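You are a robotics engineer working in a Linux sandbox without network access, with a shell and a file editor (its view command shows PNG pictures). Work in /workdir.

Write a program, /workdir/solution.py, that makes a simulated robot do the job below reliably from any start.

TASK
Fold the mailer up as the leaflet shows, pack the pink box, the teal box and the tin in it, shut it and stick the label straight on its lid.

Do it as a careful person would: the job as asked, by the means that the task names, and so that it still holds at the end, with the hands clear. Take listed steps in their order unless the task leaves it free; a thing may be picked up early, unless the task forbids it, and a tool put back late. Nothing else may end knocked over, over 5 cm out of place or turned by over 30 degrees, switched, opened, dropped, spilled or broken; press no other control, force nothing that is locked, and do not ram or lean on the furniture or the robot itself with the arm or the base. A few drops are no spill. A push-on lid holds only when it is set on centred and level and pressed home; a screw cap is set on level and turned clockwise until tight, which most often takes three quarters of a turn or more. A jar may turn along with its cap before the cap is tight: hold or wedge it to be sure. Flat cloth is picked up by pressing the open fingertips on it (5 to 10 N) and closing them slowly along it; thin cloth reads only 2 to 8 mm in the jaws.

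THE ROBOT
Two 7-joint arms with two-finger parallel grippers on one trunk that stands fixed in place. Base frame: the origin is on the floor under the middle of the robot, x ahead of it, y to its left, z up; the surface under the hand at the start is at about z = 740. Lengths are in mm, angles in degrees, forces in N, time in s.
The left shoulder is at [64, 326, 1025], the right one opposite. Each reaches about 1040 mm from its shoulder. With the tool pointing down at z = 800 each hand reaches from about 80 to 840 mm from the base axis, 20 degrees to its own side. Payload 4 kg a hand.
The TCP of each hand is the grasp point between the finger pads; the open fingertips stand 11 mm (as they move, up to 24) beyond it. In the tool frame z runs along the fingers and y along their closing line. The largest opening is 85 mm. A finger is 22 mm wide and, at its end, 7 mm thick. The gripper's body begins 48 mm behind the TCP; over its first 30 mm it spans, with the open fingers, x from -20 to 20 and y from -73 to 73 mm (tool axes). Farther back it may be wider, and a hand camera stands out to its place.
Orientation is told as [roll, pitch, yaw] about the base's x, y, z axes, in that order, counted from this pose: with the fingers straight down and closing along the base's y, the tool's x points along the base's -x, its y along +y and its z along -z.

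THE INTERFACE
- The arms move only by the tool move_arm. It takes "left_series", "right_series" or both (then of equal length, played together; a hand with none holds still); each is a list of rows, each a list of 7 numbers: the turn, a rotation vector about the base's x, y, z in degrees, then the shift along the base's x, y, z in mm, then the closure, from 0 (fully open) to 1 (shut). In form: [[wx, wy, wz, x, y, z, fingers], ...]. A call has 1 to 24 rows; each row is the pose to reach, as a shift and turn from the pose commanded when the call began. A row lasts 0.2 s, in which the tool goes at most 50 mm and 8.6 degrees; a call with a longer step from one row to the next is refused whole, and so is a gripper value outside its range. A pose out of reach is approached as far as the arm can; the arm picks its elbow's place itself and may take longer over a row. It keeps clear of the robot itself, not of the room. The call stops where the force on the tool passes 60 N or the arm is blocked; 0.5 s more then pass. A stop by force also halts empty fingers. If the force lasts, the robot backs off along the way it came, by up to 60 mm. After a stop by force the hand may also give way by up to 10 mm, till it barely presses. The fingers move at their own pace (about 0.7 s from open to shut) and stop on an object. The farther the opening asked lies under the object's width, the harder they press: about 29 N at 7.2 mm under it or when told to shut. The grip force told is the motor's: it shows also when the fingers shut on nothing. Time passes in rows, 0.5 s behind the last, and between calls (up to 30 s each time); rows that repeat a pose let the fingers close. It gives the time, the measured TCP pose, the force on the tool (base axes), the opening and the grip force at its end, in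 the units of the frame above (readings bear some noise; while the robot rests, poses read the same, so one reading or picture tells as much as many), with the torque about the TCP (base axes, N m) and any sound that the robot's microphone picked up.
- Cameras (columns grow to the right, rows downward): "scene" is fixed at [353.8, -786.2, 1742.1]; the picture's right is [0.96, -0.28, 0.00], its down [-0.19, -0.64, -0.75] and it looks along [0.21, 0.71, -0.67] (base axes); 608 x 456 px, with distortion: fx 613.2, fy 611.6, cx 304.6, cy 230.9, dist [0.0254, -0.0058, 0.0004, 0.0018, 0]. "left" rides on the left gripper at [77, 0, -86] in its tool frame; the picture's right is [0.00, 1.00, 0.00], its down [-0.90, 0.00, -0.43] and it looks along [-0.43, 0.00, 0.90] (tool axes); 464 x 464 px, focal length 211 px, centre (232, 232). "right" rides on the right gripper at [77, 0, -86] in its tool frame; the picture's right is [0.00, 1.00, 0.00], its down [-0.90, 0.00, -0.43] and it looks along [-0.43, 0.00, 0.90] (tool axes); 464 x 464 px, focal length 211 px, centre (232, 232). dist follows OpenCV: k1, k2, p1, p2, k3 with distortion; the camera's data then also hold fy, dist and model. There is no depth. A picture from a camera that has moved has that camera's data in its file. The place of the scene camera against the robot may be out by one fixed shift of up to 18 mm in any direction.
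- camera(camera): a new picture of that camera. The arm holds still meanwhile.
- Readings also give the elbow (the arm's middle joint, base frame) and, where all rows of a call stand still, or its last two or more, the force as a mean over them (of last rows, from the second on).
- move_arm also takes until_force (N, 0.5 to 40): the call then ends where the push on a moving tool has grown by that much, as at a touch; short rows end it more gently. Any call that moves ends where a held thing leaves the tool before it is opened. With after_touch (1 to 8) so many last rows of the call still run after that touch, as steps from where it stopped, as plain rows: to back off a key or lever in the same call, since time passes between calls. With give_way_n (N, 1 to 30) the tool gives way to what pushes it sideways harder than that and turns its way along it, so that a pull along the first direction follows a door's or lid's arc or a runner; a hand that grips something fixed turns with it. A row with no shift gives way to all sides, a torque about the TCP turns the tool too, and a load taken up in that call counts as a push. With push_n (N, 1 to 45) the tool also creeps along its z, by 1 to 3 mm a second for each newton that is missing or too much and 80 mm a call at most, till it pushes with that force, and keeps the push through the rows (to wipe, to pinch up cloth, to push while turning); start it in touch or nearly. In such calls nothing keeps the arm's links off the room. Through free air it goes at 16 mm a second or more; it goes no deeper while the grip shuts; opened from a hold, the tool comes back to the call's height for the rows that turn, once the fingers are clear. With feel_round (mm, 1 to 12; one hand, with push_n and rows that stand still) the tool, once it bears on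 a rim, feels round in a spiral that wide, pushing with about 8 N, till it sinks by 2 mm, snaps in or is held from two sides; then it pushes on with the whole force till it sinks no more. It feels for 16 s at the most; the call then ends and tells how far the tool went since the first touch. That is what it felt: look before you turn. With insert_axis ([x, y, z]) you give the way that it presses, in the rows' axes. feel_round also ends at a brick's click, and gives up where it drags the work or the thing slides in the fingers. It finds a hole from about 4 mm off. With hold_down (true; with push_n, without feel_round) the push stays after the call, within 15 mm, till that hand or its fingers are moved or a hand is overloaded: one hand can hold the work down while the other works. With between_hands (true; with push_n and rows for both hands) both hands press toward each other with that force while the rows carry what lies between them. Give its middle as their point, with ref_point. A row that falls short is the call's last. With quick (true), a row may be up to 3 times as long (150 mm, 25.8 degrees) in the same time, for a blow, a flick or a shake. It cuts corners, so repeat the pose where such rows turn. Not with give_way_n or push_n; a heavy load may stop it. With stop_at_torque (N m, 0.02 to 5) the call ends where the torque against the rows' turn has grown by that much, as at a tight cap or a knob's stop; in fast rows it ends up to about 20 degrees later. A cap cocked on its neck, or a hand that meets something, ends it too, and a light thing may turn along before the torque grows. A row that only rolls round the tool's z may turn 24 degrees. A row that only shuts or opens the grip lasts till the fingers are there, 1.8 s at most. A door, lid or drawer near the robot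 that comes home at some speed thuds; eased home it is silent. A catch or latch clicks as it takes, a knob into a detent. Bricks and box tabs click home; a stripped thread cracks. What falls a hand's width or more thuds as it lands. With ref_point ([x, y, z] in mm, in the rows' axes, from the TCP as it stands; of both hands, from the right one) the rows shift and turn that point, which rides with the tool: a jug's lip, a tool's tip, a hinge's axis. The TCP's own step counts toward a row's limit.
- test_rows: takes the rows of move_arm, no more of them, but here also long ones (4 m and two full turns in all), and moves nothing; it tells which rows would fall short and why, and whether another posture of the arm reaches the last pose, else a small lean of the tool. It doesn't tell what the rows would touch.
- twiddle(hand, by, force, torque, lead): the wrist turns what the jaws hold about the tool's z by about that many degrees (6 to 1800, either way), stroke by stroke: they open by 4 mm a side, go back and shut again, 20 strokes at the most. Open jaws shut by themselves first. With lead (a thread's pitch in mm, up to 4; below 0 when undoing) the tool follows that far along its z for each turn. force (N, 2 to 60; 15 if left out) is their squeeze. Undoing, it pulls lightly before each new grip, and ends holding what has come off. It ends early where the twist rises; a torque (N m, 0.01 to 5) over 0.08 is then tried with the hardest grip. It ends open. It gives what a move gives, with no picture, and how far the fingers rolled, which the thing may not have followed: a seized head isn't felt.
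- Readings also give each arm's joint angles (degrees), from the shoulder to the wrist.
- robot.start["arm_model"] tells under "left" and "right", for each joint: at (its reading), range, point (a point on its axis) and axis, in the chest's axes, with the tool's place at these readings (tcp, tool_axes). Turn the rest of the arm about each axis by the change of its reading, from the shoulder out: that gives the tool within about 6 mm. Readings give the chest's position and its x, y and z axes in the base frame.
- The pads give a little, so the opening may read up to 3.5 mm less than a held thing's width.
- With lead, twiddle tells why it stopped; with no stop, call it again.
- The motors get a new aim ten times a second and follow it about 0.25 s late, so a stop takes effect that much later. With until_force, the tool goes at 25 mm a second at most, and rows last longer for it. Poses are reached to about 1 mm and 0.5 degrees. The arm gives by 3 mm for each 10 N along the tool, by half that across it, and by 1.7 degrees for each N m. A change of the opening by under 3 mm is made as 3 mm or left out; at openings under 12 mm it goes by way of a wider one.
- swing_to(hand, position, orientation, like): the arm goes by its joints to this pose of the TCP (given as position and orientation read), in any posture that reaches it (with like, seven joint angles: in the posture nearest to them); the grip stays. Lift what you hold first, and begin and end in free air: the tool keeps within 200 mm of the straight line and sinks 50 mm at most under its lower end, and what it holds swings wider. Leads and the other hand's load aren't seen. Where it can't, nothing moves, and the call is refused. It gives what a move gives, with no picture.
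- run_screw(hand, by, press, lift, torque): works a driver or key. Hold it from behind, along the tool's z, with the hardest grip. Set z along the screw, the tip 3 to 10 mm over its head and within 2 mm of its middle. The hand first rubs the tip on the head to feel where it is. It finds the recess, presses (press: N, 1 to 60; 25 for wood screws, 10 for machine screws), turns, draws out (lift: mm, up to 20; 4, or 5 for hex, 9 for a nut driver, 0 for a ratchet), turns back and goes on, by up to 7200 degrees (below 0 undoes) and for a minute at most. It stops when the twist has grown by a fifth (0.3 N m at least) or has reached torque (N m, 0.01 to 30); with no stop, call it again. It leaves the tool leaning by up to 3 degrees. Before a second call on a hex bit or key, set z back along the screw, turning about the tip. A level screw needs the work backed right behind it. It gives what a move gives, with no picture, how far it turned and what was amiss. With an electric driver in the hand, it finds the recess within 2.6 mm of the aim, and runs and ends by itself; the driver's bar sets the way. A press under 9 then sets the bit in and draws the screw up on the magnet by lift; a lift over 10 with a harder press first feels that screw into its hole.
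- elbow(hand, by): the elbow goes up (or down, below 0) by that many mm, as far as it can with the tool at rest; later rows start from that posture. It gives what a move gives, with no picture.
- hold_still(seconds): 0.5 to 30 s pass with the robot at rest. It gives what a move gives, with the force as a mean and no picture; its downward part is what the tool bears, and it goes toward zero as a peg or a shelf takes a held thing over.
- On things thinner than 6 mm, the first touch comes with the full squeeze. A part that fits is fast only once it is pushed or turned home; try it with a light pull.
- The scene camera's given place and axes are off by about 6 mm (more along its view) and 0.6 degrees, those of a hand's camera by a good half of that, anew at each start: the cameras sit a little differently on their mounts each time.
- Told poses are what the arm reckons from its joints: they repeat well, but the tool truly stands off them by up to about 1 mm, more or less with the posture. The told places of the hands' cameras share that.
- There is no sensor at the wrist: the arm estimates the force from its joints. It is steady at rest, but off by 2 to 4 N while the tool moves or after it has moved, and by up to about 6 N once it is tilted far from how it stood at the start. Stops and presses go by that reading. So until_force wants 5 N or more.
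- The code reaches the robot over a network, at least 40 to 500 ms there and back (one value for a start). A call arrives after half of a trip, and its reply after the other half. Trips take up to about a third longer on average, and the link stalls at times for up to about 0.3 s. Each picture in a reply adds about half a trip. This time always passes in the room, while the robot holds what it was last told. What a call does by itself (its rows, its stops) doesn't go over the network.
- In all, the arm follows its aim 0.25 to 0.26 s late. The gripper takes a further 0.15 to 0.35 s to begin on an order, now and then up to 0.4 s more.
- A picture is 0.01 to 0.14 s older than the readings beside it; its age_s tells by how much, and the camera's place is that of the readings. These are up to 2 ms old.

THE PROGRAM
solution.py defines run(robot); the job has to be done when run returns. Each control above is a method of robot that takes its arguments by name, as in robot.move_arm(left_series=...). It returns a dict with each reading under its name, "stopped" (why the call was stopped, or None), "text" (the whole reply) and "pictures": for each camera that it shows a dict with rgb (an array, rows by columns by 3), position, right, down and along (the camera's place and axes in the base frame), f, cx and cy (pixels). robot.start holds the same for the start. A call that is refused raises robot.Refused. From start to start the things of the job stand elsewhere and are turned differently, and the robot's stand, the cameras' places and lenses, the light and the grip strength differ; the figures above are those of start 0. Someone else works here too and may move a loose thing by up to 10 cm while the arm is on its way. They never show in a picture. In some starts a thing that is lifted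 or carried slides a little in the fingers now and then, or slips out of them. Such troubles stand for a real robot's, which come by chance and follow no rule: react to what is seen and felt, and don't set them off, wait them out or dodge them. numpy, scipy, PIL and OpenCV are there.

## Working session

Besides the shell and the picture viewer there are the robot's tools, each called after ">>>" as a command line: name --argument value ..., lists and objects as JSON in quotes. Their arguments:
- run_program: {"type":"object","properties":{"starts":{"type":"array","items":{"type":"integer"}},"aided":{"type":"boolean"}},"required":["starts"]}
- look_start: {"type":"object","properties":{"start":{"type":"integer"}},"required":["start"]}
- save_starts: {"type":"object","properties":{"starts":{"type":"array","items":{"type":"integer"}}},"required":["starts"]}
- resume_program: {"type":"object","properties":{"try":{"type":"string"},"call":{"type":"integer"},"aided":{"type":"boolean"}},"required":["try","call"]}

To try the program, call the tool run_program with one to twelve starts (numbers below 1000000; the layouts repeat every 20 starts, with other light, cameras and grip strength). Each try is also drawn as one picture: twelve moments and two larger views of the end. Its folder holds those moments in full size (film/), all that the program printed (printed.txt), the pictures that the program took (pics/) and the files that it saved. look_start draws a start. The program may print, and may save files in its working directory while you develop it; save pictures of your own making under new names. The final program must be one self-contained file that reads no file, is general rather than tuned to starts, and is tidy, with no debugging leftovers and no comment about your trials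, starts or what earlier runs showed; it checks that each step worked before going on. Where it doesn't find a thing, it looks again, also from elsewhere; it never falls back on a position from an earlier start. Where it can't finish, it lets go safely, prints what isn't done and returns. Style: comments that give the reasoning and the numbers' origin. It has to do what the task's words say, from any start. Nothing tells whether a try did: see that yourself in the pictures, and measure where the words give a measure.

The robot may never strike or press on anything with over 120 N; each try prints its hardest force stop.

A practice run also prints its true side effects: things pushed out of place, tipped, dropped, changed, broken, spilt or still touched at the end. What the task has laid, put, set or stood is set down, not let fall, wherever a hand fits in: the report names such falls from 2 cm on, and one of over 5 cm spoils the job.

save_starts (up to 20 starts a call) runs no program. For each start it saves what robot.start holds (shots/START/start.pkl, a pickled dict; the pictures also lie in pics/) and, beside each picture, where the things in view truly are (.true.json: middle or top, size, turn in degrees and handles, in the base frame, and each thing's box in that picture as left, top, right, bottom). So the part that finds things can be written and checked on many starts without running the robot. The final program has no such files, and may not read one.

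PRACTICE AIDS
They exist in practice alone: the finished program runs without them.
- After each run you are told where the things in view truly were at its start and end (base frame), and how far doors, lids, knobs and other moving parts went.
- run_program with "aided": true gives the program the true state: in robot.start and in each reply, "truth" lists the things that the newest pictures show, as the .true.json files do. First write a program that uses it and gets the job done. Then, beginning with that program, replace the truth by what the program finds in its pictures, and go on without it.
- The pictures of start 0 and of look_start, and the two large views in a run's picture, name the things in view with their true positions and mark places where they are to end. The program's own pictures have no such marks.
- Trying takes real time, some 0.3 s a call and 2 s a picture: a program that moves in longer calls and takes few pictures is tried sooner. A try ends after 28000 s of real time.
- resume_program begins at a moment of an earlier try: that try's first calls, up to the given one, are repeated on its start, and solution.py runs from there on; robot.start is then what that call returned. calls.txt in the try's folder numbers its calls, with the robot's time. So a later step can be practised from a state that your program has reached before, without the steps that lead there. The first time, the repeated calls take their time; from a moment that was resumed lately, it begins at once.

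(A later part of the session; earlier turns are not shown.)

```bash
cd /workdir && cat src/d_fold.py
```

```text
# ------------------------------------------------------------ working on the card
#
# A crease springs back to about 0.6 of the angle it was bent to, so every wall and flap
# is bent far past its place. The blank weighs next to nothing: while one hand bends, the
# other holds. The arm gives about 0.4 mm for each newton, so a pose that lies 5 mm inside
# the card presses on it with 10 to 15 N.

def viewpoint(box, side, heading):
    """Above one end of the box, the box in the part of the picture that the fingers leave free."""
    p = box.at((side * 130, -45, 255))
    camera = vec(cos(heading), sin(heading), 0)
    fingers = unit(box.at((0, 10, 20)) - 45 * camera - p)
    return Pose(p, spin(lean_and_heading(tool(fingers, camera))[0]) @ upright(heading), 60)


def and_away(box, side, poses):
    """The poses and the way back to the viewpoint, for judging a step's reach as a whole."""
    return poses + hop(poses[-1], viewpoint(box, side, lean_and_heading(poses[-1].R)[1]), CLEAR)


def check_grip(hand, low, high, what):
    if not low <= hand.gap <= high:
        raise Trouble(f'the {hand.name} hand missed {what} (its jaws read {hand.gap:.1f} mm)')


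class Ear(namedtuple('Ear', 'box side wall camera', defaults=[1])):
    """Poses for work on an ear, the only edge of the flat blank that is easy to get hold of."""

    def holding(self, z, x=45, y=-20):
        """For the other hand, on the floor panel."""
        return self.box.tip((-self.side * x, y, 4.5 + z), leaning(-self.side, 8, 0, -self.side * X))

    def at_end(self, out, z):
        R = leaning(self.side, 7, 0, self.camera * self.wall * Y)
        return self.box.pad((self.side * (133 + out), self.wall * 69, z), R, 51, self.side * X)

    def lifting(self):
        """The pad presses 5 mm into the 43 mm long ear's end and takes it along by friction."""
        def at(angle):
            return self.at_end(38 * cos(angle) - 43, 38 * sin(angle) + min(3, 0.3 * angle))

        return [self.at_end(8, 8), self.at_end(7, 0), at(0), *sweep(at, 0, 80, step=5), self.at_end(-30, 58)]

    def pinch(self, wall_angle, ear_angle=0, gap=0, slant=68, out=0, sink=0):
        along = vec(0, self.wall * cos(wall_angle), sin(wall_angle))
        across = self.side * X * cos(ear_angle) + np.cross(self.wall * X, along) * sin(ear_angle)
        point = vec(self.side * (90 + out), self.wall * 49.5, 1.5 - sink) + 17 * across + 21 * along
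        return self.box.tip(point, pinching(along, across, slant, self.camera), gap)


def take_ear(hand, ear, flat, slant, then=()):
    """Pinch an ear upright, lifting it first if it is `flat`. The other hand stays on the floor panel."""
    holder = hand.rig.hands[-hand.side]
    around, shut = ear.pinch(0, 80, 76, slant, out=4), ear.pinch(0, 80, 0, slant)
    holder.reach([ear.holding(10), ear.holding(70)])
    holder.go(ear.holding(-9), step=6)
    if flat:
        lift = ear.lifting()
        regrip = hop(lift[-1], around, 70, back=35)
        hand.reach([*lift, *regrip, *then])
        hand.go(*lift[1:3], step=3)
        hand.go(*lift[3:], step=10)
        hand.go(*regrip)
    else:
        hand.reach([around, *then], back=35)
    hand.go(*[shut] * 5)
    check_grip(hand, 1.6, 4.6, 'the ear')


def bend_wall(rig, box, wall, flat):
    """Bend the front or back wall up by its left ear."""
    left, right, ear = rig.hands[LEFT], rig.hands[RIGHT], Ear(box, LEFT, wall)
    # The ear is straightened as the wall rises, which keeps the wrist off the table.
    rise = sweep(ear.pinch, (0, 80), (5, 65), (35, 45), (65, 20), (85, 0))
    over = sweep(lambda angle: ear.pinch(angle, sink=1), 85, 124)
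    loose = ear.pinch(72, gap=17)
    leave = sweep(ear.pinch, 124, 72) + [loose] * 4 + [loose.backed(60).raised(10)]
    take_ear(left, ear, flat, 68, and_away(box, LEFT, rise + over + leave))
    left.go(*rise)
    right.go(ear.holding(70), ear.holding(120, 215, -35))
    left.go(*over, *over[-1:] * 8, *leave, step=15)


def crease_wall(rig, box, wall, standing):
    """Lay a wall that stands at an angle over onto the floor panel, so that it stays upright."""
    left, right = rig.hands[LEFT], rig.hands[RIGHT]
    start = min(standing - 10, 75)

    def face(angle, radius, off):
        return (wall * (49.5 + radius * cos(angle) + 1.5 * sin(angle) + off),
                1.5 + radius * sin(angle) - 1.5 * cos(angle))

    if wall == BACK:
        def hold(z):
            return box.tip((-162, 0, 5.3 + z), leaning(LEFT, 12, 0, -X))

        def push(angle, x=-30, radius=43, out=8, back=8, off=0):
            return box.tip((x, *face(angle, radius, off)), leaning(RIGHT, out, -back, Y), spot=-11 * X)

        # The lid stands on this wall: sweep it over by its top first, then slide down to the wall.
        swept = ([push(start, 40, 172, 35, 0, off=25)]
                 + sweep(lambda angle: push(angle, 40, 172, 35, 0), start, 130, step=5)
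                 + sweep(push, (130, 40, 172, 35, 0), (132, -30, 43, 8, 8), step=10))
        clear = push(80, 40, 120, 35, 0, off=40)
        back, press = 0, 15
    else:
        def hold(z):
            return box.tip((-35, 18, 5 + z), leaning(LEFT, 20, 12))

        def push(angle, off=0):
            return box.tip((45, *face(angle, 42, off + 7)), leaning(RIGHT, 8, 12, X)).raised(1)

        swept = [push(start, off=25)] + sweep(push, start, 132, step=5)
        clear = push(80, off=40).raised(40)
        back, press = 70, 13

    def flatten(angle):
        return push(angle).raised(-np.interp(angle, (100, 124, 132, 150, 161), (1, 2, 3, 9, 12)))

    down, up = sweep(flatten, 132, 163, step=3), sweep(flatten, 163, 100, step=4) + [clear]
    left.reach(and_away(box, LEFT, [hold(10), hold(10).backed(back)]), back=back)
    left.go(hold(-press), step=6)
    right.reach(and_away(box, RIGHT, swept + down + up))
    right.go(*swept, *down)
    rig.pause(6)    # the crease creeps under load
    right.go(*up, step=15)
    left.go(hold(10).backed(80))


def wall_grip(box, side, z, gap=0):
    return box.tip((side * 35, -49.5, z), leaning(side, 12, 0, side * X), gap)


def take_front_wall(rig, box, side, then=()):
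    """Pinch the front wall low down: that fixes the box and can carry it."""
    hand = rig.hands[side]
    hand.reach(and_away(box, side, [wall_grip(box, side, 70, 30), wall_grip(box, side, 16, 30), *then]))
    hand.go(wall_grip(box, side, 16, 30), *[wall_grip(box, side, 16)] * 5, step=15)
    check_grip(hand, 1.6, 4.6, 'the front wall')
    return hand


def leave_front_wall(hand, box):
    side = hand.side
    hand.go(wall_grip(box, side, 16), *[wall_grip(box, side, 16, 26)] * 4, wall_grip(box, side, 100, 26),
            step=20)


def ear_push(box, side, wall, angle, radius=None, off=0):
    """The shut fingertips behind an ear; the edge of theirs that bears changes as the ear turns."""
    if radius is None:
        radius = np.interp(angle, (0, 70, 90, 110, 150), (30, 33, 27, 25, 32))
    x = 95.4 + radius * cos(angle) + 1.5 * sin(angle)
    inward = radius * sin(angle) - 1.5 * cos(angle) - off + np.interp(angle, (70, 110), (-11, 11))
    front = np.interp(angle, (0, 80), (0, 18)) if wall == BACK else 0   # keeps the hand off the lid
    return box.tip((side * x, wall * (49.5 - inward), 13), leaning(side, 40, front))


def fold_ears(rig, box, side):
    hand = rig.hands[side]
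    for wall in (BACK, FRONT):
        def push(angle):
            return ear_push(box, side, wall, angle)

        behind = ear_push(box, side, wall, 0, 26, 38)
        inward, outward = sweep(push, 0, 152, step=8), sweep(push, 152, 55, step=10)
        hand.reach(and_away(box, side, [behind] + inward + [rolling(box, side, 61, 23, 0)]),
                   CLEAR if wall == BACK else 90, back=70)
        hand.go(push(0), *inward, step=10)
        rig.pause(3)
        hand.go(*outward, outward[-1].backed(80), step=20)


def scoop_side(rig, box, side, held):
    """Tip the box, gripped when it lay at `held`, so that a finger gets under the side flap; raise that."""
    hand, holder = rig.hands[side], rig.hands[-side]

    def tipped(angle):
        return wall_grip(held.hinged(vec(0, 51, 0), -angle * X), -side, 15)

    def finger(out, z):
        return box.pad((side * (93.5 + out), -32, z), leaning(side, 40, 0), 51, side * X)

    def lifting(angle):
        return finger(86 * cos(angle), 7 + 86 * sin(angle) - 6 * min(1, angle / 45))

    holder.go(*sweep(tipped, 0, 12, step=3))
    hand.reach([finger(112, 20), lifting(88)], 90)
    hand.go(finger(112, 7), finger(86, 7), *sweep(lifting, 0, 20, step=5), step=6)
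    holder.go(*sweep(tipped, 12, 0, step=3), wall_grip(held, -side, 12))
    hand.go(*sweep(lifting, 20, 88, step=5), finger(20, 90), finger(50, 130), step=12)


def rolling(box, side, x, z, out, gap=58):
    return box.pad((side * x, -2, z + 1), leaning(side, out, 5), gap, -side * X)


def roll_side(rig, box, side):
    """Roll the side flap over the ears, squeeze it into a double wall and press its tab home."""
    hand = rig.hands[side]

    def behind(angle):
        return rolling(box, side, 99.7 + 92 * cos(angle) + 1.5 * sin(angle),
                       92 * sin(angle) - 1.5 * cos(angle) - 1.5, 25)

    def on_top(z):
        return box.tip((side * 90, 0, z), leaning(side, 0, 6))

    # The inner finger leads the flap's end up, over and down; the outer one arrives outside.
    up = [behind(angle) for angle in (33, 42, 52, 62, 72, 82, 90)]
    over = [rolling(box, side, *key) for key in ((80, 88, 25), (64, 77, 25), (57, 67, 22), (57, 56, 18),
                                                 (58, 46, 12), (60, 36, 6), (61, 23, 0))]
    hand.reach(and_away(box, side, [rolling(box, side, 200, 46, 25)] + up + over), 130)
    hand.go(*up, step=8)
    hand.go(*over, *[over[-1].opened(38)] * 3, *[over[-1].opened(0)] * 5, step=6, turn=4)
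    caught = hand.gap
    hand.go(*[over[-1].opened(34)] * 5, rolling(box, side, 73, 90, 0, 34))
    if not 7 <= caught <= 12:   # outer wall, ears and inner wall are 3 mm each
        raise Trouble(f'the inner wall was not caught (the jaws read {caught:.1f} mm)')
    hand.go(*[on_top(90)] * 4, on_top(60))
    hand.go(*[on_top(44)] * 3, step=3)
    hand.go(on_top(90))


def bend_wings(rig, box):
    """Pinch both wings of the upright lid and swing them in, one hand holding for the other."""
    def on_wing(side, angle, gap=0):
        along = vec(side * cos(angle), -sin(angle), 0)
        return box.tip(vec(side * 82, 50.5, 106) + 20 * along, pinching(along, Z, 55, -1), gap)

    def swung(side, *angles):
        return sweep(lambda angle: on_wing(side, angle), *angles)

    for side, hand in rig.hands.items():
        hand.reach(and_away(box, side, [on_wing(side, 0, 34)] + swung(side, 0, 132, 68)), back=50)
    rig.together(lambda side: [on_wing(side, 0)] * 5)
    for hand in rig.hands.values():
        check_grip(hand, 1.6, 4.6, 'a wing')
    for side in (RIGHT, LEFT):
        rig.hands[side].go(*swung(side, 0, 132), *[on_wing(side, 132)] * 8, *swung(side, 132, 68))
    rig.together(lambda side: [on_wing(side, 68, 17)] * 4 + [on_wing(side, 68, 17).backed(70)])


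def crease_wings(rig, box):
    """Slide the jaws over lid and wing and squeeze the wing flat: then it rests past square."""
    def astride(side, x, gap, behind=54.5, z=104):
        return box.tip((side * x, behind - gap / 2, z), leaning(side, 35, 0, side * X), gap)

    for side, hand in rig.hands.items():
        hand.reach(and_away(box, side, [astride(side, 130, 28), astride(side, 68, 28)]), back=40)
    rig.together(lambda side: [astride(side, 68, 28)], step=6)
    rig.together(lambda side: [astride(side, 68, 20)] * 3 + [astride(side, 68, 13, 53)] * 3
                 + [astride(side, 68, 8, 52).opened(3)] * 13)
    rig.together(lambda side: [astride(side, 68, 16)] * 3 + [astride(side, 68, 28)] * 3
                 + [astride(side, 130, 28)], step=8)
    rig.together(lambda side: [astride(side, 175, 28, z=170)])


def on_side_wall(box, side, z):
    return box.tip((side * 98.5, -8, 50 + z), leaning(side, 30, 0, side * X), 47)


def hold_side_wall(rig, box, side=LEFT):
    """Press on the top of a side wall, outside of the lid's way."""
    hand = rig.hands[side]
    hand.reach(and_away(box, side, [on_side_wall(box, side, 8)]), back=60)
    hand.go(*[on_side_wall(box, side, -7)] * 3, step=4)
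    return hand


def bend_tuck(rig, box):
    """Bend the tuck flap only so far that it keeps the spring that later holds the lid down."""
    hand = rig.hands[RIGHT]

    def on_tuck(angle, gap=0):
        along = vec(0, -sin(angle), cos(angle))
        return box.tip(vec(15, 51.5, 146) + 20 * along, pinching(along, X, 40, -1), gap)

    bend, unbend = sweep(on_tuck, 0, 100, step=5), sweep(on_tuck, 100, 48)
    hand.reach(and_away(box, RIGHT, [on_tuck(0, 34)] + bend + unbend), 250, back=50)
    hand.go(*[on_tuck(0)] * 5)
    check_grip(hand, 1.6, 4.6, 'the tuck flap')
    hand.go(*bend, *bend[-1:] * 10, *unbend, *[on_tuck(48, 17)] * 4, on_tuck(48, 17).backed(60))


def shut_lid(rig, box):
    """Hold lid and tuck flap in a V between the jaws and lead the flap in behind the front wall."""
    hand = rig.hands[RIGHT]

    def on_lid(angle, along, off):
        return vec(20, 49.5 - along * cos(angle) + off * sin(angle),
                   50.6 + along * sin(angle) + off * cos(angle))

    def jaws(point, pitch, gap, finger):
        toward = finger * vec(0, sin(pitch), cos(pitch))
        return box.pad(point, leaning(RIGHT, 12, 90 - pitch, X), gap, toward, ahead=2.3)

    def in_vee(angle):
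        # The lower pad bears on the flap, which is bent to 130 degrees, 26 mm from its crease.
        point = on_lid(angle, 95.5 + 26 * cos(130) + 1.5 * sin(130), 1.5 * cos(130) - 26 * sin(130))
        return jaws(point, angle + np.interp(angle, (15, 45, 88.5), (35, 25, 0)), 24, -1)

    def on_top(angle, pitch=80, gap=46, off=1.5):
        return jaws(on_lid(angle, 69.5, off), pitch, gap, 1)

    down = [jaws(vec(20, 31, z), 88.5, 24, -1) for z in (195, 165, 150)] + [in_vee(88.5)]
    swing = sweep(in_vee, 88.5, 15, step=4)
    # With the flap's end behind the wall, the lower finger steps out and the upper one presses on.
    let_in = sweep(on_top, (15, 50, 24), (13, 80, 46), step=5)
    hand.reach(and_away(box, RIGHT, down + swing + let_in), 250)
    hand.go(*down, step=5)
    hand.go(*swing)
    hand.go(*let_in)
    hand.go(on_top(6), *[on_top(0, off=-1)] * 3, *[on_top(0, off=-6)] * 8, on_top(10), step=3)
    hand.go(on_top(0, off=90))
```

```bash
cd /workdir && cat src/h_job.py src/z_dev.py
```

```text
# -------------------------------------------------------------------------- the job

BOTH = (LEFT, RIGHT)
OVERVIEWS = ((600, 260, 10), (470, 200, 0), (620, 380, 25), (620, 140, 25))   # x, sideways, lean


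class Job:
    def __init__(self, robot):
        self.rig = Rig(robot)
        self.hands = self.rig.hands
        self.state = None       # the mailer's place and the angles of its creases
        self.items, self.label, self.table = {}, None, None
        self.first_place = self.place = None
        self.packed = []

    @property
    def box(self):
        return frame_of(self.state)

    # Looking

    def pictures(self, sides, pose_of, height=CLEAR):
        hands = [self.hands[side] for side in sides]
        ways = {hand: hand.way_to([pose_of(hand)], height) for hand in hands}
        self.rig.play({hand: rows_through(hand.aim, way) for hand, way in ways.items()})
        return [hand.picture() for hand in hands]

    def overviews(self, views=()):
        """More and more pictures of the whole table, from one place after another."""
        for x, y, lean in OVERVIEWS:
            views = [*views, *self.pictures(BOTH, lambda hand: Pose(
                vec(x, -hand.side * y, TABLE + 340), spin(-Y * lean) @ upright(0), 85))]
            yield views

    def survey(self):
        """Find everything, and fit the cameras' mounts to the blank seen from all round."""
        views = [View(self.rig.robot.start['pictures'][hand.name], hand) for hand in self.hands.values()]
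        self.rig.together(lambda side: [self.hands[side].aim.above(330)])
        for hand in self.hands.values():
            hand.swing(hand.station(upright(0)), HOME)
        for views in self.overviews(views):
            self.state, quality = fit(MAILER, views, Map.blank(views), POSE_DOUBT)
            if quality > 0.4:
                break
        else:
            raise Trouble('the flat mailer is not to be seen')
        x, y, _ = self.box.at(HUB)
        spot = Frame.on_table(min(x, 620), y, SQUARE)
        # Turning tells a shift of the camera from one of the blank; height tells it from a tilt.
        views += self.pictures(BOTH, lambda hand: Pose(spot.at((hand.side * 130, -50, 150)), upright(0), 85))
        views += self.pictures(BOTH, lambda hand: viewpoint(spot, hand.side, -hand.side * 90))
        views += self.pictures(BOTH, lambda hand: Pose(spot.at((hand.side * 130, 40, 150)), upright(180), 85))
        self.state, quality = fit(MAILER, views, self.state, POSE_DOUBT, list(self.hands.values()))
        if quality < 0.6:
            raise Trouble('the pictures of the mailer do not agree')
        self.label = self.find_label(views)
        self.items = {name: self.find_item(name, views) for name in ITEMS}
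        self.table = Map(views, mailer_solids(self.state) + self.item_solids())

    def find(self, what, shape, z, views, plausible=lambda state, views: True):
        for views in chain([views], self.overviews()):
            for state in sightings(shape, views, z):
                if plausible(state, views):
                    return state
        raise Trouble(f'the {what} is not to be seen')

    def find_item(self, name, views):
        return self.find(name, SHAPES[name], 0, views)

    def find_label(self, views):
        def on_feeder(state, views):
            top = frame_of(state).at([(x, y, FEEDER_TOP) for x in (-40, 0, 40) for y in (50, 90)])
            return max(view.sample(np.uint8(view.masks['feeder']), view.project(top)).mean()
                       for view in views) > 0.8

        return self.find('label', LABEL, FEEDER_TOP, views, on_feeder)

    def item_solids(self, but=None):
        return [SHAPES[name].solids(item)[0] for name, item in self.items.items() if name != but]

    def look(self, sides=BOTH, expect=()):
        """Fit the mailer anew. The creases in `expect` have just been worked and may stand anywhere."""
        expect = dict(expect)
        creases = [(name, range(0, 111, 10)) for name in expect]
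        doubt = {**POSE_DOUBT, **{name: 15 if name in expect else 2 for name in PANELS}}
        guess = {**self.state, **expect}
        spot = Frame.on_table(min(guess['x'], 620), guess['y'], SQUARE)
        for turn in (0, 60, -120):
            views = self.pictures(sides, lambda hand: viewpoint(
                spot, hand.side, lean_and_heading(hand.aim.R)[1] + turn))
            for span in (16, 120):      # near where it was; failing that, wherever it was moved
                places = [(name, guess[name] + np.linspace(-span, span, 17) * scale)
                          for name, scale in (('x', 1), ('y', 1), ('yaw', 0.5))]
                state = search(MAILER, views, guess, (places + creases) * (1 if span == 16 else 3))
                state, quality = fit(MAILER, views, state, doubt)
                if quality > 0.6:
                    self.state = state
                    return views
        raise Trouble('the mailer is not to be seen')

    # Doing and checking

    def attempt(self, what, act, sides=BOTH):
        """Run an action; if it goes wrong, the hands at work let go and back out."""
        try:
            act()
            return True
        except Trouble as trouble:
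            print(f'While trying to {what}: {trouble}')
            for side in sides:
                self.hands[side].withdraw()
            return False

    def fold(self, what, act, least, expect, sides=BOTH):
        """Do it until the creases stand at their `least` angles; `expect` is how they usually rest."""
        for _ in range(3):
            went_well = self.attempt(what, act, sides)
            self.look(sides, expect if went_well else {name: self.state[name] for name in expect})
            if all(self.state[name] >= angle for name, angle in least.items()):
                return
        raise Trouble(f'could not {what}')

    def park(self, *sides):
        self.rig.play({self.hands[side]: rows_through(self.hands[side].aim, self.hands[side].parking())
                       for side in sides})

    def lies_at(self, goal, near):
        return (np.linalg.norm(self.box.origin - goal.origin) < near
                and abs(wrap(self.state['yaw'] - SQUARE)) < near / 2)

    # Making room

    def handle_item(self, name, leans, offset, way_of):
        """Look at the thing from close by, take it, and set it down at the end of its way."""
        hand = self.hands[LEFT]
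        others = [item for other, item in self.items.items() if other != name]
        for _ in range(4):
            item = self.items[name]
            for lean, frame in product(leans, grip_frames(self.table, name, item, others)):
                grip = item_grip(frame, lean, offset)
                poses = [grip.opened(66).backed(120), grip, *way_of(frame, lean)]
                if hand.best_room(poses) > 6:
                    break
            else:
                raise Trouble(f'the {name} is out of reach')
            hand.reach(poses)
            now = self.items[name] = self.find_item(name, [hand.picture()])
            turned = 0 if name == 'tin' else wrap(now['yaw'] - item['yaw'], 90)
            if np.hypot(now['x'] - item['x'], now['y'] - item['y']) < 12 and abs(turned) < 12:
                frame = Frame(frame_of(now).origin + Z * now['z'], spin(Z * turned) @ frame.R)
                return carry_item(hand, name, item_grip(frame, lean, offset), way_of(frame, lean))
        raise Trouble(f'the {name} does not stay put')

    def clear(self, solids):
        """Move the things that lie on these solids' ground, or too far out to be packed from there."""
        taken = Map.paint(solids, 45)

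        def in_the_way(name):
            item = self.items[name]
            return Map.holds(taken, item) or np.hypot(item['x'] - 60, item['y'] - 330) > 760

        for _ in range(3 * len(ITEMS)):
            name = next(filter(in_the_way, ITEMS), None)
            if name is None:
                return
            spot = free_spot(self.table, Map.paint(solids, 55) | Map.paint(self.item_solids(name), 68),
                             self.items[name])

            def way(frame, lean):
                there = Frame(spot, frame.R)
                return [item_grip(frame, lean, 0, SKIM), item_grip(there, lean, 0, SKIM),
                        item_grip(there, lean, 0, -1)]

            self.park(RIGHT)
            self.attempt(f'move the {name} aside', lambda: self.handle_item(name, (12, 25, 38), 0, way), [LEFT])
            self.items[name] = self.find_item(name, [self.hands[LEFT].picture()])
        raise Trouble('could not clear a place for the mailer')

    def bring_to(self, goal, walls):
        """Drag the mailer there by an ear of one of these walls, which still lie flat."""
        for _ in range(6):
            if self.lies_at(goal, 8):
                return
            frames = route(self.table, self.state, goal)
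            own = [self.box.local(solid) for solid in mailer_solids(self.state)]
            self.clear([frame.at(solid) for frame in frames for solid in own]
                       + [frame.at(zone) for frame in (goal, self.place) for zone in LOW_ZONES])
            self.park(*BOTH)
            hand, ear, count = choose_ear(self.rig, self.table, self.state, self.items, walls, frames)
            name = ('ear', ear.side, ear.wall)
            if self.attempt('drag the mailer',
                            lambda: drag_by_ear(hand, ear, self.state[name] < 30, frames[:count])):
                end = frames[count - 1]
                self.state.update(x=end.origin[0], y=end.origin[1], yaw=spin_of(end.R)[2])
            self.look(expect={name: 50})
        raise Trouble('could not bring the mailer to its place')

    def lay_out(self):
        """The back wall is worked from behind, so the mailer lies nearer for that than for the rest."""
        edge, standing = self.table.edge, {**self.state, 'back': 90}
        self.place = work_place(self.table, standing, self.items,
                                np.arange(max(545, edge + 55), max(585, edge + 60), 10), (565, 30))
        nearest = max(470, edge + 35)
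        self.first_place = work_place(self.table, self.state, self.items,
                                      np.arange(nearest, max(541, nearest + 1), 10), (520, self.place.origin[1]))
        self.clear([frame.at(zone) for frame in (self.first_place, self.place) for zone in LOW_ZONES])
        self.bring_to(self.first_place, (BACK, FRONT))

    def keep_in_place(self):
        if not self.lies_at(self.place, 20):
            frames = route(self.table, self.state, self.place)
            if self.attempt('put the box back', lambda: drag_by_wall(self.rig, self.box, frames)):
                self.state.update(x=self.place.origin[0], y=self.place.origin[1], yaw=SQUARE)
            self.look()

    # Folding

    def raise_wall(self, wall):
        name = 'back' if wall == BACK else 'front'
        left, right = ('ear', LEFT, wall), ('ear', RIGHT, wall)
        self.fold(f'bend the {name} wall up',
                  lambda: bend_wall(self.rig, self.box, wall, self.state[left] < 30),
                  {name: 45}, {name: 67, left: 20})
        self.fold(f'crease the {name} wall', lambda: crease_wall(self.rig, self.box, wall, self.state[name]),
                  {name: 80}, {name: 89, left: 15, right: min(self.state[right], 20)})

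    def raise_back_wall(self):
        self.raise_wall(BACK)

    def raise_front_wall(self):
        self.bring_to(self.place, (FRONT,))
        self.raise_wall(FRONT)

    def close_side(self, side):
        rig, holder = self.rig, self.hands[-side]
        ears = [('ear', side, wall) for wall in (BACK, FRONT)]
        outer, top, inner = (('outer', side), ('top', side), ('inner', side))
        self.keep_in_place()
        for _ in range(3):
            held = self.box
            if self.attempt('hold the front wall', lambda: take_front_wall(rig, held, holder.side)):
                break
            self.look()
        else:
            raise Trouble('could not hold the front wall')
        self.fold('fold the ears in', lambda: fold_ears(rig, self.box, side),
                  dict.fromkeys(ears, 55), dict.fromkeys(ears, 83), [side])
        self.fold('lift the side flap', lambda: scoop_side(rig, self.box, side, held),
                  {outer: 18}, {outer: 33}, [side])
        self.fold('roll the side wall', lambda: roll_side(rig, self.box, side),
                  {outer: 80, top: 60, inner: 60}, dict.fromkeys((outer, top, inner), 90), [side])
        leave_front_wall(holder, held)
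        self.state.update(dict.fromkeys(ears, 90))
        self.look()

    def close_sides(self):
        for side in BOTH:
            self.close_side(side)

    def pack(self):
        self.keep_in_place()
        self.park(RIGHT)
        for name, (x, y, offset) in SLOTS.items():
            def way(frame, lean):
                beside, slot = self.box.shifted(-215, -10, 0), self.box.shifted(x, y, 3)
                return [item_grip(frame, lean, offset, z) for frame, z
                        in ((frame, SKIM), (beside, SKIM), (beside, 61), (slot, 58), (slot, -1))]

            for _ in range(4):
                self.attempt(f'pack the {name}', lambda: self.handle_item(name, (12,), offset, way), [LEFT])
                views = self.look([LEFT])
                if self.inside(name, views):
                    del self.items[name]
                    break
                self.items[name] = self.find_item(name, views)
            else:
                raise Trouble(f'could not pack the {name}')

    def inside(self, name, views):
        """Whether half of the thing's top or more shows between the walls."""
        spots = self.box.at([(x, y, 25) for x in range(-84, 85, 3) for y in range(-48, 49, 3)])
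        return max(view.sample(np.uint8(view.masks[name]), view.project(spots)).sum()
                   for view in views) * 3 ** 2 > 750

    def shut(self):
        rig, wings = self.rig, [('wing', side) for side in BOTH]
        self.keep_in_place()
        self.look()
        self.fold('bend the wings in', lambda: bend_wings(rig, self.box),
                  dict.fromkeys(wings, 45), dict.fromkeys(wings, 67))
        self.fold('crease the wings', lambda: crease_wings(rig, self.box),
                  dict.fromkeys(wings, 82), dict.fromkeys(wings, 97))
        holder, held = hold_side_wall(rig, self.box), self.box
        self.fold('bend the tuck flap', lambda: bend_tuck(rig, self.box), {'tuck': 30}, {'tuck': 46}, [RIGHT])
        self.fold('shut the lid', lambda: shut_lid(rig, self.box), {'lid': 83},
                  {'lid': 90, 'tuck': 90}, [RIGHT])
        holder.go(on_side_wall(held, LEFT, 5), on_side_wall(held, LEFT, 120))
        self.state.update(dict.fromkeys(wings, 90))
        self.look(expect={'lid': 90})
        if self.state['lid'] < 83:
            raise Trouble('the lid has come open again')

    # Labelling

    def label_place(self):
        return self.box.shifted(*LABEL_PLACE)

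    def move_label(self):
        close = frame_of(self.label).tip((0, -30, 180), leaning(RIGHT, 0, 15), 85)
        self.label = self.find_label(self.pictures([RIGHT], lambda hand: close))
        feeder, place = frame_of(self.label), self.label_place()
        self.park(*BOTH)
        hand, grip = choose_label_grip(self.rig, feeder, place)
        hand.reach(grip.peeling(feeder) + grip.laying(place), 190, back=40)
        peel_label(hand, grip, feeder)
        hand.go(*grip.laying(place)[:2])
        view, = self.pictures([-hand.side], lambda other: viewpoint(self.box, other.side, -other.side * 90))
        lay_label(hand, grip, label_in_hand(view, place), place)

    def label_on_lid(self):
        place = self.label_place()
        return next((state for state in sightings(LABEL, self.look(), LID_TOP - 1)
                     if np.linalg.norm(frame_of(state).origin - place.origin) < 50), None)

    def stick_label(self):
        for _ in range(3):
            self.attempt('move the label', self.move_label)
            label = self.label_on_lid()
            if label:
                break
        else:
            raise Trouble('could not get the label onto the lid')
        self.park(LEFT)
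        press_label(self.hands[RIGHT], Frame.on_table(label['x'], label['y'], label['yaw']))
        label = self.label_on_lid()
        if not label or abs(wrap(label['yaw'] - self.state['yaw'], 180)) > 6:
            raise Trouble('the label does not lie straight on the lid')


def run(robot):
    job = Job(robot)
    steps = [('find the things', job.survey), ('lay the blank out', job.lay_out),
             ('raise the back wall', job.raise_back_wall), ('raise the front wall', job.raise_front_wall),
             ('close the sides', job.close_sides), ('pack the things', job.pack),
             ('shut the lid', job.shut), ('stick the label on', job.stick_label)]
    try:
        while steps:
            steps[0][1]()
            del steps[0]
        print('The mailer is folded, packed, shut and labelled.')
    except Trouble as trouble:
        print(f'Stopped: {trouble}. Not done: {", ".join(what for what, _ in steps)}.')
        for hand in job.hands.values():
            hand.withdraw()
    with suppress(Trouble):
        job.park(*BOTH)
# ---- development only
import pickle, traceback, os, time
SHOTS, TRUTH, LOG = [], {}, open('log.txt', 'w')
NAMES = {'front wall': 'front', 'back wall': 'back', 'lid': 'lid', 'tuck flap': 'tuck'}
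for _sn, _s in (('left', -1), ('right', 1)):
    NAMES.update({f'{_sn} front ear': ('ear', _s, -1), f'{_sn} back ear': ('ear', _s, 1), f'{_sn} lid wing': ('wing', _s),
                  f'{_sn} outer wall': ('outer', _s), f'{_sn} wall top': ('top', _s), f'{_sn} inner wall': ('inner', _s)})
def log(*a): print(*a, file=LOG, flush=True)
_print = print
def print(*a, **k):
    _print(*a, **k)
    if not k: log('!!', *a)

class Spy:
    def __init__(self, robot):
        self.r, self.start, self.Refused, self.tag, self.n, self.t = robot, robot.start, robot.Refused, 'start', 0, 0
        self.note(robot.start)
        for c in ('left', 'right'):
            if c in robot.start.get('pictures', {}): SHOTS.append(dict(tag='start', cam=c, pic=robot.start['pictures'][c], truth=dict(TRUTH), n=0))
    def note(self, rep):
        for t in rep.get('truth') or []: TRUTH[t['name']] = {**t, 'n': self.n}
        self.t = rep.get('t', self.t)
    def __getattr__(self, name):
        f = getattr(self.r, name)
        def call(**kw):
            try: rep = f(**kw)
            except self.Refused as e:
                log('   refused', name, e); raise
            self.n += 1; self.note(rep)
            if name == 'camera': SHOTS.append(dict(tag=self.tag, cam=kw['camera'], pic=rep['pictures'][kw['camera']], truth=dict(TRUTH), n=self.n))
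            if name == 'swing_to': log(f'   swing {kw["hand"]} #{self.n}')
            if rep.get('stopped') or 'out of reach' in rep.get('text', ''): log(f'   stop #{self.n}', rep.get('stopped'), [l for l in rep['text'].split('\n') if 'reach' in l][:1])
            if rep.get('heard'): log(f'   heard #{self.n}', rep['heard'])
            return rep
        return call

def instrument(job, spy):
    def short(n): return ''.join(w[0] for w in n.split())
    def terr(state, name, per=360):
        t = TRUTH.get(name)
        if not t: return f"{state['x']:.0f},{state['y']:.0f},{state['yaw']:.0f}"
        return f"{t['centre'][0]:.0f},{t['centre'][1]:.0f},{t['yaw']:.0f} err {state['x']-t['centre'][0]:.1f},{state['y']-t['centre'][1]:.1f},{wrap(state['yaw']-t['yaw'], per):.1f}" + (f" tilt {t['tilt']}" if t.get('tilt') else '')
    def wrapm(name, before=None, after=None):
        f = getattr(job, name)
        def g(*a, **k):
            if before: before(*a, **k)
            r = f(*a, **k)
            if after: after(r, *a, **k)
            return r
        setattr(job, name, g)
    def after_look(r, *a, **k):
        s = job.state; js = ''
        for n, key in NAMES.items():
            t = TRUTH.get('mailer ' + n, {}); tv = t.get('now'); old = '?' if t.get('n', 0) < spy.n - 2 else ''
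            if key in dict(k.get('expect', a[1] if len(a) > 1 else ())) or (tv is not None and abs(tv - s[key]) > 8 and not old):
                js += f" {short(n)}={s[key]:.0f}" + (f"({tv:.0f}{old})" if tv is not None else '')
        SHOTS[-1]['state'] = dict(s)
        log(f'  look #{spy.n} t={spy.t:.0f} q={QUAL[-1]:.2f}', terr(s, 'mailer'), js)
    def before_attempt(what, *a, **k):
        spy.tag = what; log(what, f'#{spy.n}')
    wrapm('look', after=after_look); wrapm('attempt', before=before_attempt)
    wrapm('find_item', after=lambda r, n, v: log(f'  {n} #{spy.n}', terr(r, n, 90)))
    wrapm('find_label', after=lambda r, v: log(f'  label #{spy.n}', terr(r, 'label')))
    wrapm('label_on_lid', after=lambda r: log('  on lid', r and terr(r, 'label'), r and (job.box.local(frame_of(r).origin).round(1), round(r['yaw'] - job.state['yaw'], 1))))
    wrapm('survey', after=lambda r: log('  survey', terr(job.state, 'mailer'), job.table.edge, [h.mount.round(1) for h in job.hands.values()]))
    wrapm('bring_to', before=lambda goal, w: log('  goal', goal.origin[:2]))
    def keep(name):
        def before(*a):
            log(f'== {name} {a} #{spy.n} t={spy.t:.0f}')
            d = {k: v for k, v in vars(job).items() if k in ('state', 'items', 'label')}
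            d.update(table=job.table and vars(job.table), places=[p and p.origin for p in (job.first_place, job.place)],
                     mounts=[h.mount for h in job.hands.values()], start={k: spy.start[k] for k in ('arm_model', 'chest position', 'chest axes')},
                     aims=[tuple(h.aim) for h in job.hands.values()])
            pickle.dump(d, open(f'at_{spy.n}.pkl', 'wb'))
        wrapm(name, before=before)
    for name in ('lay_out', 'raise_back_wall', 'raise_front_wall', 'close_side', 'pack', 'shut', 'stick_label'): keep(name)

QUAL = [0]
_fit = fit
def fit(*a, **k):
    r = _fit(*a, **k); QUAL.append(r[1]); return r
_check = check_grip
def check_grip(hand, low, high, what):
    log(f'   grip {what} {hand.gap:.1f}'); _check(hand, low, high, what)
_lih = label_in_hand
def label_in_hand(view, place):
    r = _lih(view, place); log('   in hand', place.local(r.origin).round(1), spin_of(place.R.T @ r.R)[2].round(1), round(QUAL[-1], 2)); return r
_ce = choose_ear
def choose_ear(*a):
    r = _ce(*a); log('  ear', r[0].name, r[1][1:], r[2], 'of', len(a[-1])); return r
_cl = choose_label_grip
def choose_label_grip(*a):
    r = _cl(*a); log('  label grip', r[0].name, r[1]); return r

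_Job, _run = Job, run
def run(robot):
    global Job
    spy = Spy(robot)
    def Job(robot):
        saved = pickle.loads(RESUME) if RESUME else None
        if saved: spy.start = {**spy.start, **saved['start']}
        job = _Job(robot); instrument(job, spy)
        if saved:
            job.state, job.items, job.label = saved['state'], saved['items'], saved['label']
            job.table = Map.__new__(Map); vars(job.table).update(saved['table'])
            job.first_place, job.place = [p if p is None else Frame.on_table(p[0], p[1], SQUARE) for p in saved['places']]
            for h, m, a in zip(job.hands.values(), saved['mounts'], saved['aims']): h.mount, h.aim = m, Pose(*a)
            for name in SKIP: setattr(job, name, lambda: None)
        return job
    try: _run(spy)
    except Exception:
        log(traceback.format_exc()); _print(traceback.format_exc()[-600:])
    log('end', spy.n, spy.t)
    pickle.dump(SHOTS, open('shots.pkl', 'wb'))
```

```bash
cd /workdir && cat src/c_sight.py
```

```text
# --------------------------------------------------------------------------- seeing
#
# A colour is (ln R/G, ln B/G) less that of the table in the same picture, which takes
# out shadows and each camera's cast. The values are medians over the things' faces.

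MAT = vec(-0.16, -0.18)     # the table's own colour, to within 0.05
COLOURS = {'table': (0, 0), 'card': (0.31, -0.12), 'grey': (0.16, 0.16),
           'pink box': (0.50, 0.18), 'teal box': (-0.55, 0.14), 'tin': (0.26, -0.66)}
ITEMS = ('pink box', 'teal box', 'tin')
ZOOM = 2                    # pictures are enlarged so that outlines fall between pixels


class View:
    """A hand camera's picture, sorted into colours, and its geometry."""

    def __init__(self, picture, hand):
        self.hand, self.position = hand, np.array(picture['position'], float)
        self.axes = np.array([picture[axis] for axis in ('right', 'down', 'along')], float)
        self.f = picture['f'] * ZOOM
        self.centre = vec(picture['cx'], picture['cy']) * ZOOM - 0.5
        rgb = cv2.resize(np.float32(picture['rgb']), None, fx=ZOOM, fy=ZOOM)
        rgb = cv2.GaussianBlur(rgb, (0, 0), 1.0) + 1
        self.size = rgb.shape[:2]
        lit, colour = rgb.max(axis=2) > 35, np.log(rgb[..., ::2] / rgb[..., 1:2])
        table, level = MAT, 130.0
        for radius in (0.16, 0.1, 0.07):
            near = lit & (np.linalg.norm(colour - table, axis=2) < radius)
            if near.sum() > 10000:
                table, level = np.median(colour[near], axis=0), np.median(rgb[..., 1][near])
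        offs = np.array([np.linalg.norm(colour - np.float32(table + c), axis=2)
                         for c in COLOURS.values()])
        nearest = cv2.medianBlur(np.uint8(np.where(lit & (offs.min(axis=0) < 0.3),
                                                   offs.argmin(axis=0), 255)), 3)
        masks = self.masks = {name: nearest == i for i, name in enumerate(COLOURS)}
        # Against the table's brightness the floor has under 0.5, card 1.3, the tin 1.6, the label 1.85.
        light, colour = rgb[..., 1] / level, colour - np.float32(table)
        masks['around'] = masks['table'] | masks['teal box']    # the blue floor is in here too
        masks['teal box'] &= light > 0.55
        glare = masks['card'] & (light > 1.45) & (colour[..., 1] < -0.21)
        masks['tin'] |= glare
        masks['card'] &= ~glare
        masks['ground'] = masks['table'] | masks['card']
        # Glass tints the table by 0.09.
        tint = np.linalg.norm(cv2.GaussianBlur(colour, (0, 0), 2), axis=2)
        masks['bare'] = (tint < 0.06) & (light > 0.4)
        white = np.uint8(masks['grey'] & (light > 1.1))
        outlines = cv2.findContours(white, cv2.RETR_EXTERNAL, cv2.CHAIN_APPROX_SIMPLE)[0]
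        masks['label'] = cv2.drawContours(white, outlines, -1, 1, cv2.FILLED) > 0   # print and all
        masks['not label'] = ~masks['label']
        masks['feeder'] = masks['grey'] & (light < 1)
        self.distances = {}

    def camera(self, mount=None):
        mount = self.hand.mount if mount is None else mount
        return self.position + mount[:3] @ self.axes, spin(mount[3:]) @ self.axes

    def project(self, points, mount=None):
        position, axes = self.camera(mount)
        local = (points - position) @ axes.T
        return local[..., :2] / np.maximum(local[..., 2:], 1) * self.f + self.centre

    def on_level(self, pixels, height):
        """Where the pixels' rays come down to that height over the table."""
        position, axes = self.camera()
        rays = (np.asarray(pixels, float) - self.centre) / self.f @ axes[:2] + axes[2]
        return position + rays * (TABLE + height - position[2]) / np.minimum(rays[..., 2:], -1e-3)

    def sample(self, image, pixels, beyond=0):
        """The image at these pixels, interpolated."""
        return map_coordinates(image, pixels.T[::-1], np.float32, order=1, cval=beyond).T

    def distance(self, colour):
        """For every pixel, how far it is to the nearest one of that colour."""
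        if colour not in self.distances:
            self.distances[colour] = np.minimum(99, cv2.distanceTransform(
                np.uint8(~self.masks[colour]), cv2.DIST_L2, cv2.DIST_MASK_PRECISE))
        return self.distances[colour]

    def draw(self, solids, shrink=1):
        """The silhouette of convex solids."""
        canvas = np.zeros([n // shrink for n in self.size], np.uint8)
        for solid in solids:
            pixels = np.clip(self.project(solid) / shrink, -4000, 4000)
            cv2.fillConvexPoly(canvas, cv2.convexHull(np.int32(pixels * 16)), 1, shift=4)
        return canvas

    def outline(self, solids):
        """Points along the silhouette, each as two corners' numbers and a share between them."""
        marks, first = [], 0
        for solid in solids:
            pixels = np.clip(self.project(solid), -4000, 4000)
            hull = cv2.convexHull(np.float32(pixels), returnPoints=False).ravel()
            for a, b in zip(hull, np.roll(hull, -1)):
                edge = pixels[b] - pixels[a]
                length = max(np.linalg.norm(edge), 1e-6)
                n = int(min(length / 5, 60))
                marks += [(first + a, first + b, t,
                           *(pixels[a] + t * edge + vec(edge[1], -edge[0]) * 4 / length))
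                          for t in (np.arange(n) + 0.5) / max(n, 1)]
            first += len(solid)
        marks = np.array(marks).reshape(-1, 5)
        marks = marks[self.sample(self.draw(solids), marks[:, 3:], beyond=1) == 0]
        return marks[:, 0].astype(int), marks[:, 1].astype(int), marks[:, 2:3]


def prism(outline, low, high):
    return np.array([(x, y, z) for z in (low, high) for x, y in outline], float)


def mirrored(*points):
    return [(sign * x, y) for x, y in points for sign in (1, -1)]


def mailer_panels():
    """Each panel's parent, a point on its crease, its way out from it, and its corners when flat."""
    panels = {'front': (None, (0, -49.5), -Y, mirrored((90, -49.5), (90, -97.5))),
              'back': (None, (0, 49.5), Y, mirrored((90, 49.5), (90, 98.6))),
              'lid': ('back', (0, 98.6), Y, mirrored((82, 98.6), (82, 194.1))),
              'tuck': ('lid', (0, 194.1), Y,
                       mirrored((77, 194.1), (76, 220), (71.5, 228.6), (63.7, 234.4), (55, 236)))}
    ear = ((90, 52), (130, 52), (134, 56), (134, 80.5), (109, 94.4), (90, 96))
    wing = ((82, 101.5), (92, 104.7), (102.7, 113.3), (112, 125.5), (121, 142.5), (120.5, 173.3),
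            (82, 187))
    for side in (LEFT, RIGHT):
        def flap(parent, *corners):
            return parent, (side * corners[0][0], 0), side * X, [(side * x, y) for x, y in corners]

        def strip(parent, x0, y0, x1, y1):
            return flap(parent, (x0, y0), (x0, -y0), (x1, y1), (x1, -y1))

        panels['ear', side, FRONT] = flap('front', *[(x, -y) for x, y in ear])
        panels['ear', side, BACK] = flap('back', *ear)
        panels['wing', side] = flap('lid', *wing)
        panels['outer', side] = strip(None, 93.4, 51, 142.4, 51)
        panels['top', side] = strip(('outer', side), 142.4, 47, 149.3, 46)
        panels['inner', side] = strip(('top', side), 149.3, 46, 195, 43)
    return {name: (parent, vec(*pivot, 1.5), np.cross(outward, Z), prism(corners, 0, 3))
            for name, (parent, pivot, outward, corners) in panels.items()}


PANELS = mailer_panels()
FLOOR = prism(mirrored((93.4, -49.5), (93.4, 49.5)), 0, 3)


def frame_of(state):
    return Frame.on_table(state['x'], state['y'], state['yaw'])


def mailer_solids(state):
    frames = {None: frame_of(state)}
    solids = [frames[None].at(FLOOR)]
    for name, (parent, pivot, axis, corners) in PANELS.items():
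        frames[name] = frames[parent].hinged(pivot, axis * state[name])
        solids.append(frames[name].at(corners))
    return solids


def rigid(corners):
    return lambda state: [frame_of(state).at(corners) + Z * state['z']]


# `halo` is how far blur spreads the colour past the true edge, in pixels.
Shape = namedtuple('Shape', 'solids colour background halo')
CUBOID = prism(mirrored((21, -21), (21, 21)), 0, 24)
DRUM = prism([(22 * cos(a), 22 * sin(a)) for a in range(0, 360, 20)], 0, 21)
SHEET = prism(mirrored((38, -30), (38, 30)), 0, 0.1)
MAILER = Shape(mailer_solids, 'card', 'around', 1.7)
LABEL = Shape(rigid(SHEET), 'label', 'not label', 0)
SHAPES = {name: Shape(rigid(DRUM if name == 'tin' else CUBOID), name, 'ground', 0) for name in ITEMS}
POSE_DOUBT = {'x': 20, 'y': 20, 'yaw': 10}


def search(shape, views, state, choices, loyalty=0.4):
    """Try the listed values, one name after the other, for the silhouette that covers the most
    of the thing's colour and the least background. Where the pictures don't tell, the state stays."""
    votes = [(view.masks[shape.colour].astype(np.float32) - view.masks[shape.background])[::4, ::4]
             for view in views]

    def score(trial):
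        solids = shape.solids(trial)
        return sum((view.draw(solids, 4) * vote).sum() for view, vote in zip(views, votes))

    for name, values in choices:
        trials = [{**state, name: value} for value in (state[name], *values)]
        state = max(trials, key=lambda trial: score(trial) - loyalty * abs(trial[name] - state[name]))
    return state


def fit(shape, views, state, doubt, calibrate=()):
    """Gauss-Newton fit of the silhouette to the colour's edges, heeding far edges less and less.

    `doubt` tells which values may change, and by about how much. The cameras of the hands in
    `calibrate` are fitted along. Returns the state, and the share of its outline in plain
    sight that lies on an edge.
    """
    n = len(doubt)
    prior = np.r_[[state[name] for name in doubt], np.zeros(6 * len(calibrate))]
    spread = np.r_[list(doubt.values()), [3.5, 3.5, 3.5, 0.35, 0.35, 0.35] * len(calibrate)]
    steps = np.minimum(spread / 10, 0.3)

    def pixels(values, marks):
        corners = np.vstack(shape.solids({**state, **dict(zip(doubt, values))}))
        mounts = dict(zip(calibrate, values[n:].reshape(-1, 6)))
        return [view.project(corners[a] * (1 - t) + corners[b] * t, mounts.get(view.hand))
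                for view, (a, b, t) in zip(views, marks)]

    def distances(places):
        return [np.concatenate([view.sample(view.distance(colour), uv, beyond=99)
                                for view, uv in zip(views, places)])
                for colour in (shape.colour, shape.background)]

    values = prior.copy()
    for reach in (24, 24, 16, 12, 8, 6, 4, 4, 4):   # pixels
        solids = shape.solids({**state, **dict(zip(doubt, values))})
        marks = [view.outline(solids) for view in views]
        inside, outside = distances(pixels(values, marks))
        slopes = np.array([np.subtract(*distances(pixels(values + step, marks))) - (inside - outside)
                           for step in np.diag(steps)]).T / steps
        # Neighbouring points err alike, so each counts as if it were good to 6 pixels only.
        weights = np.maximum(0, 1 - ((inside + outside) / (1.5 * reach)) ** 2) ** 2 / 6 ** 2
        normal = slopes.T * weights @ slopes + np.diag(spread ** -2)
        values -= np.linalg.solve(normal, slopes.T * weights @ (inside - outside + shape.halo)
                                  + (values - prior) / spread ** 2)
        for hand, mount in zip(calibrate, values[n:].reshape(-1, 6)):
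            hand.mount = mount.copy()
    plain = np.minimum(inside, outside) < 2
    return ({**state, **dict(zip(doubt, values))},
            (inside + outside < 4)[plain].sum() / (plain.sum() + 5))


def sightings(shape, views, z):
    """States in which a rigid thing, `z` over the table, may be: the likeliest first."""
    found = []
    for view in views:
        _, _, stats, middles = cv2.connectedComponentsWithStats(np.uint8(view.masks[shape.colour]))
        height = shape.solids({'x': 0, 'y': 0, 'yaw': 0, 'z': z})[0][:, 2].mean() - TABLE
        for area, middle in zip(stats[1:, cv2.CC_STAT_AREA], middles[1:]):
            x, y, _ = view.on_level(middle, height)
            if area < 150 or not Map.covers(x, y):
                continue
            state = {'x': x, 'y': y, 'yaw': SQUARE, 'z': z}
            if not 0.5 < area / max(1, view.draw(shape.solids(state)).sum()) < 1.7:
                continue
            if not any(np.hypot(x - other['x'], y - other['y']) < 15 for other, _ in found):
                state = search(shape, views, state, [('yaw', SQUARE + np.arange(-80, 90, 10))], 0)
                found.append(fit(shape, views, state, POSE_DOUBT))
    return [state for state, quality in sorted(found, key=lambda f: -f[1]) if quality > 0.45]


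class Map:
    """The table from above, in cells of 5 mm: its front edge, and how far it is to any obstacle."""
    XS, YS = np.arange(150, 1100, 5.0), np.arange(-650, 650, 5.0)
    CELLS = np.stack(np.meshgrid(XS, YS, [TABLE], indexing='ij'), axis=-1).reshape(-1, 3)

    @classmethod
    def covers(cls, x, y):
        return cls.XS[0] < x < cls.XS[-1] and cls.YS[0] < y < cls.YS[-1]

    @classmethod
    def seen(cls, views, colour):
        """In how many views each cell has that colour."""
        return sum(view.sample(np.uint8(view.masks[colour]), view.project(cls.CELLS))
                   for view in views).reshape(len(cls.XS), -1)

    @classmethod
    def index(cls, points):
        return (np.asarray(points)[..., :2] - (cls.XS[0], cls.YS[0])) / 5

    @classmethod
    def paint(cls, solids, margin=0):
        canvas = np.zeros((len(cls.XS), len(cls.YS)), np.uint8)
        for solid in solids:
            cv2.fillConvexPoly(canvas, cv2.convexHull(np.int32(cls.index(solid)[:, ::-1] * 16)), 1, shift=4)
        return cv2.distanceTransform(1 - canvas, cv2.DIST_L2, 5) * 5 <= margin

    @classmethod
    def holds(cls, painted, state):
        i, j = np.int32(cls.index((state['x'], state['y'])))
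        return painted[i, j]

    @classmethod
    def blank(cls, views):
        """Roughly where the flat blank lies: its shape is tried everywhere, at every 5 degrees."""
        votes = np.float32(np.sign(cls.seen(views, 'card') - cls.seen(views, 'table')))
        best = (-np.inf, None)
        for yaw in range(0, 360, 5):
            state = {'x': cls.XS[55], 'y': cls.YS[55], 'yaw': yaw, **dict.fromkeys(PANELS, 0.0)}
            scores = cv2.filter2D(votes, -1, np.float32(cls.paint(mailer_solids(state))[:111, :111]),
                                  borderType=cv2.BORDER_CONSTANT)
            i, j = np.unravel_index(scores.argmax(), scores.shape)
            best = max(best, (scores[i, j], {**state, 'x': cls.XS[i], 'y': cls.YS[j]}), key=lambda b: b[0])
        return best[1]

    def __init__(self, views, movable):
        """Free is what any view shows bare, and what the `movable` solids stand on or hide."""
        bare = self.seen(views, 'bare') > np.maximum(0.5, 0.5 * self.seen(views, 'table'))
        bare = cv2.morphologyEx(np.uint8(bare), cv2.MORPH_OPEN, np.ones((3, 3)))
        _, parts, stats, _ = cv2.connectedComponentsWithStats(bare | self.paint(movable, 22))
        top = parts == 1 + stats[1:, cv2.CC_STAT_AREA].argmax()
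        fronts = (top & bare).argmax(axis=0)[(top & bare).sum(axis=0) > 20]
        self.edge = self.XS[int(np.percentile(fronts, 25))] - 12    # less the metal trim
        free = top | (self.XS < self.edge + 25)[:, None]
        free = np.uint8(cv2.morphologyEx(np.uint8(free), cv2.MORPH_CLOSE, np.ones((3, 3))))
        self.field = 5 * (cv2.distanceTransform(free, cv2.DIST_L2, 5)
                          - cv2.distanceTransform(1 - free, cv2.DIST_L2, 5))

    def clearance(self, points):
        return map_coordinates(self.field, np.moveaxis(self.index(points), -1, 0), order=1, mode='nearest')
```

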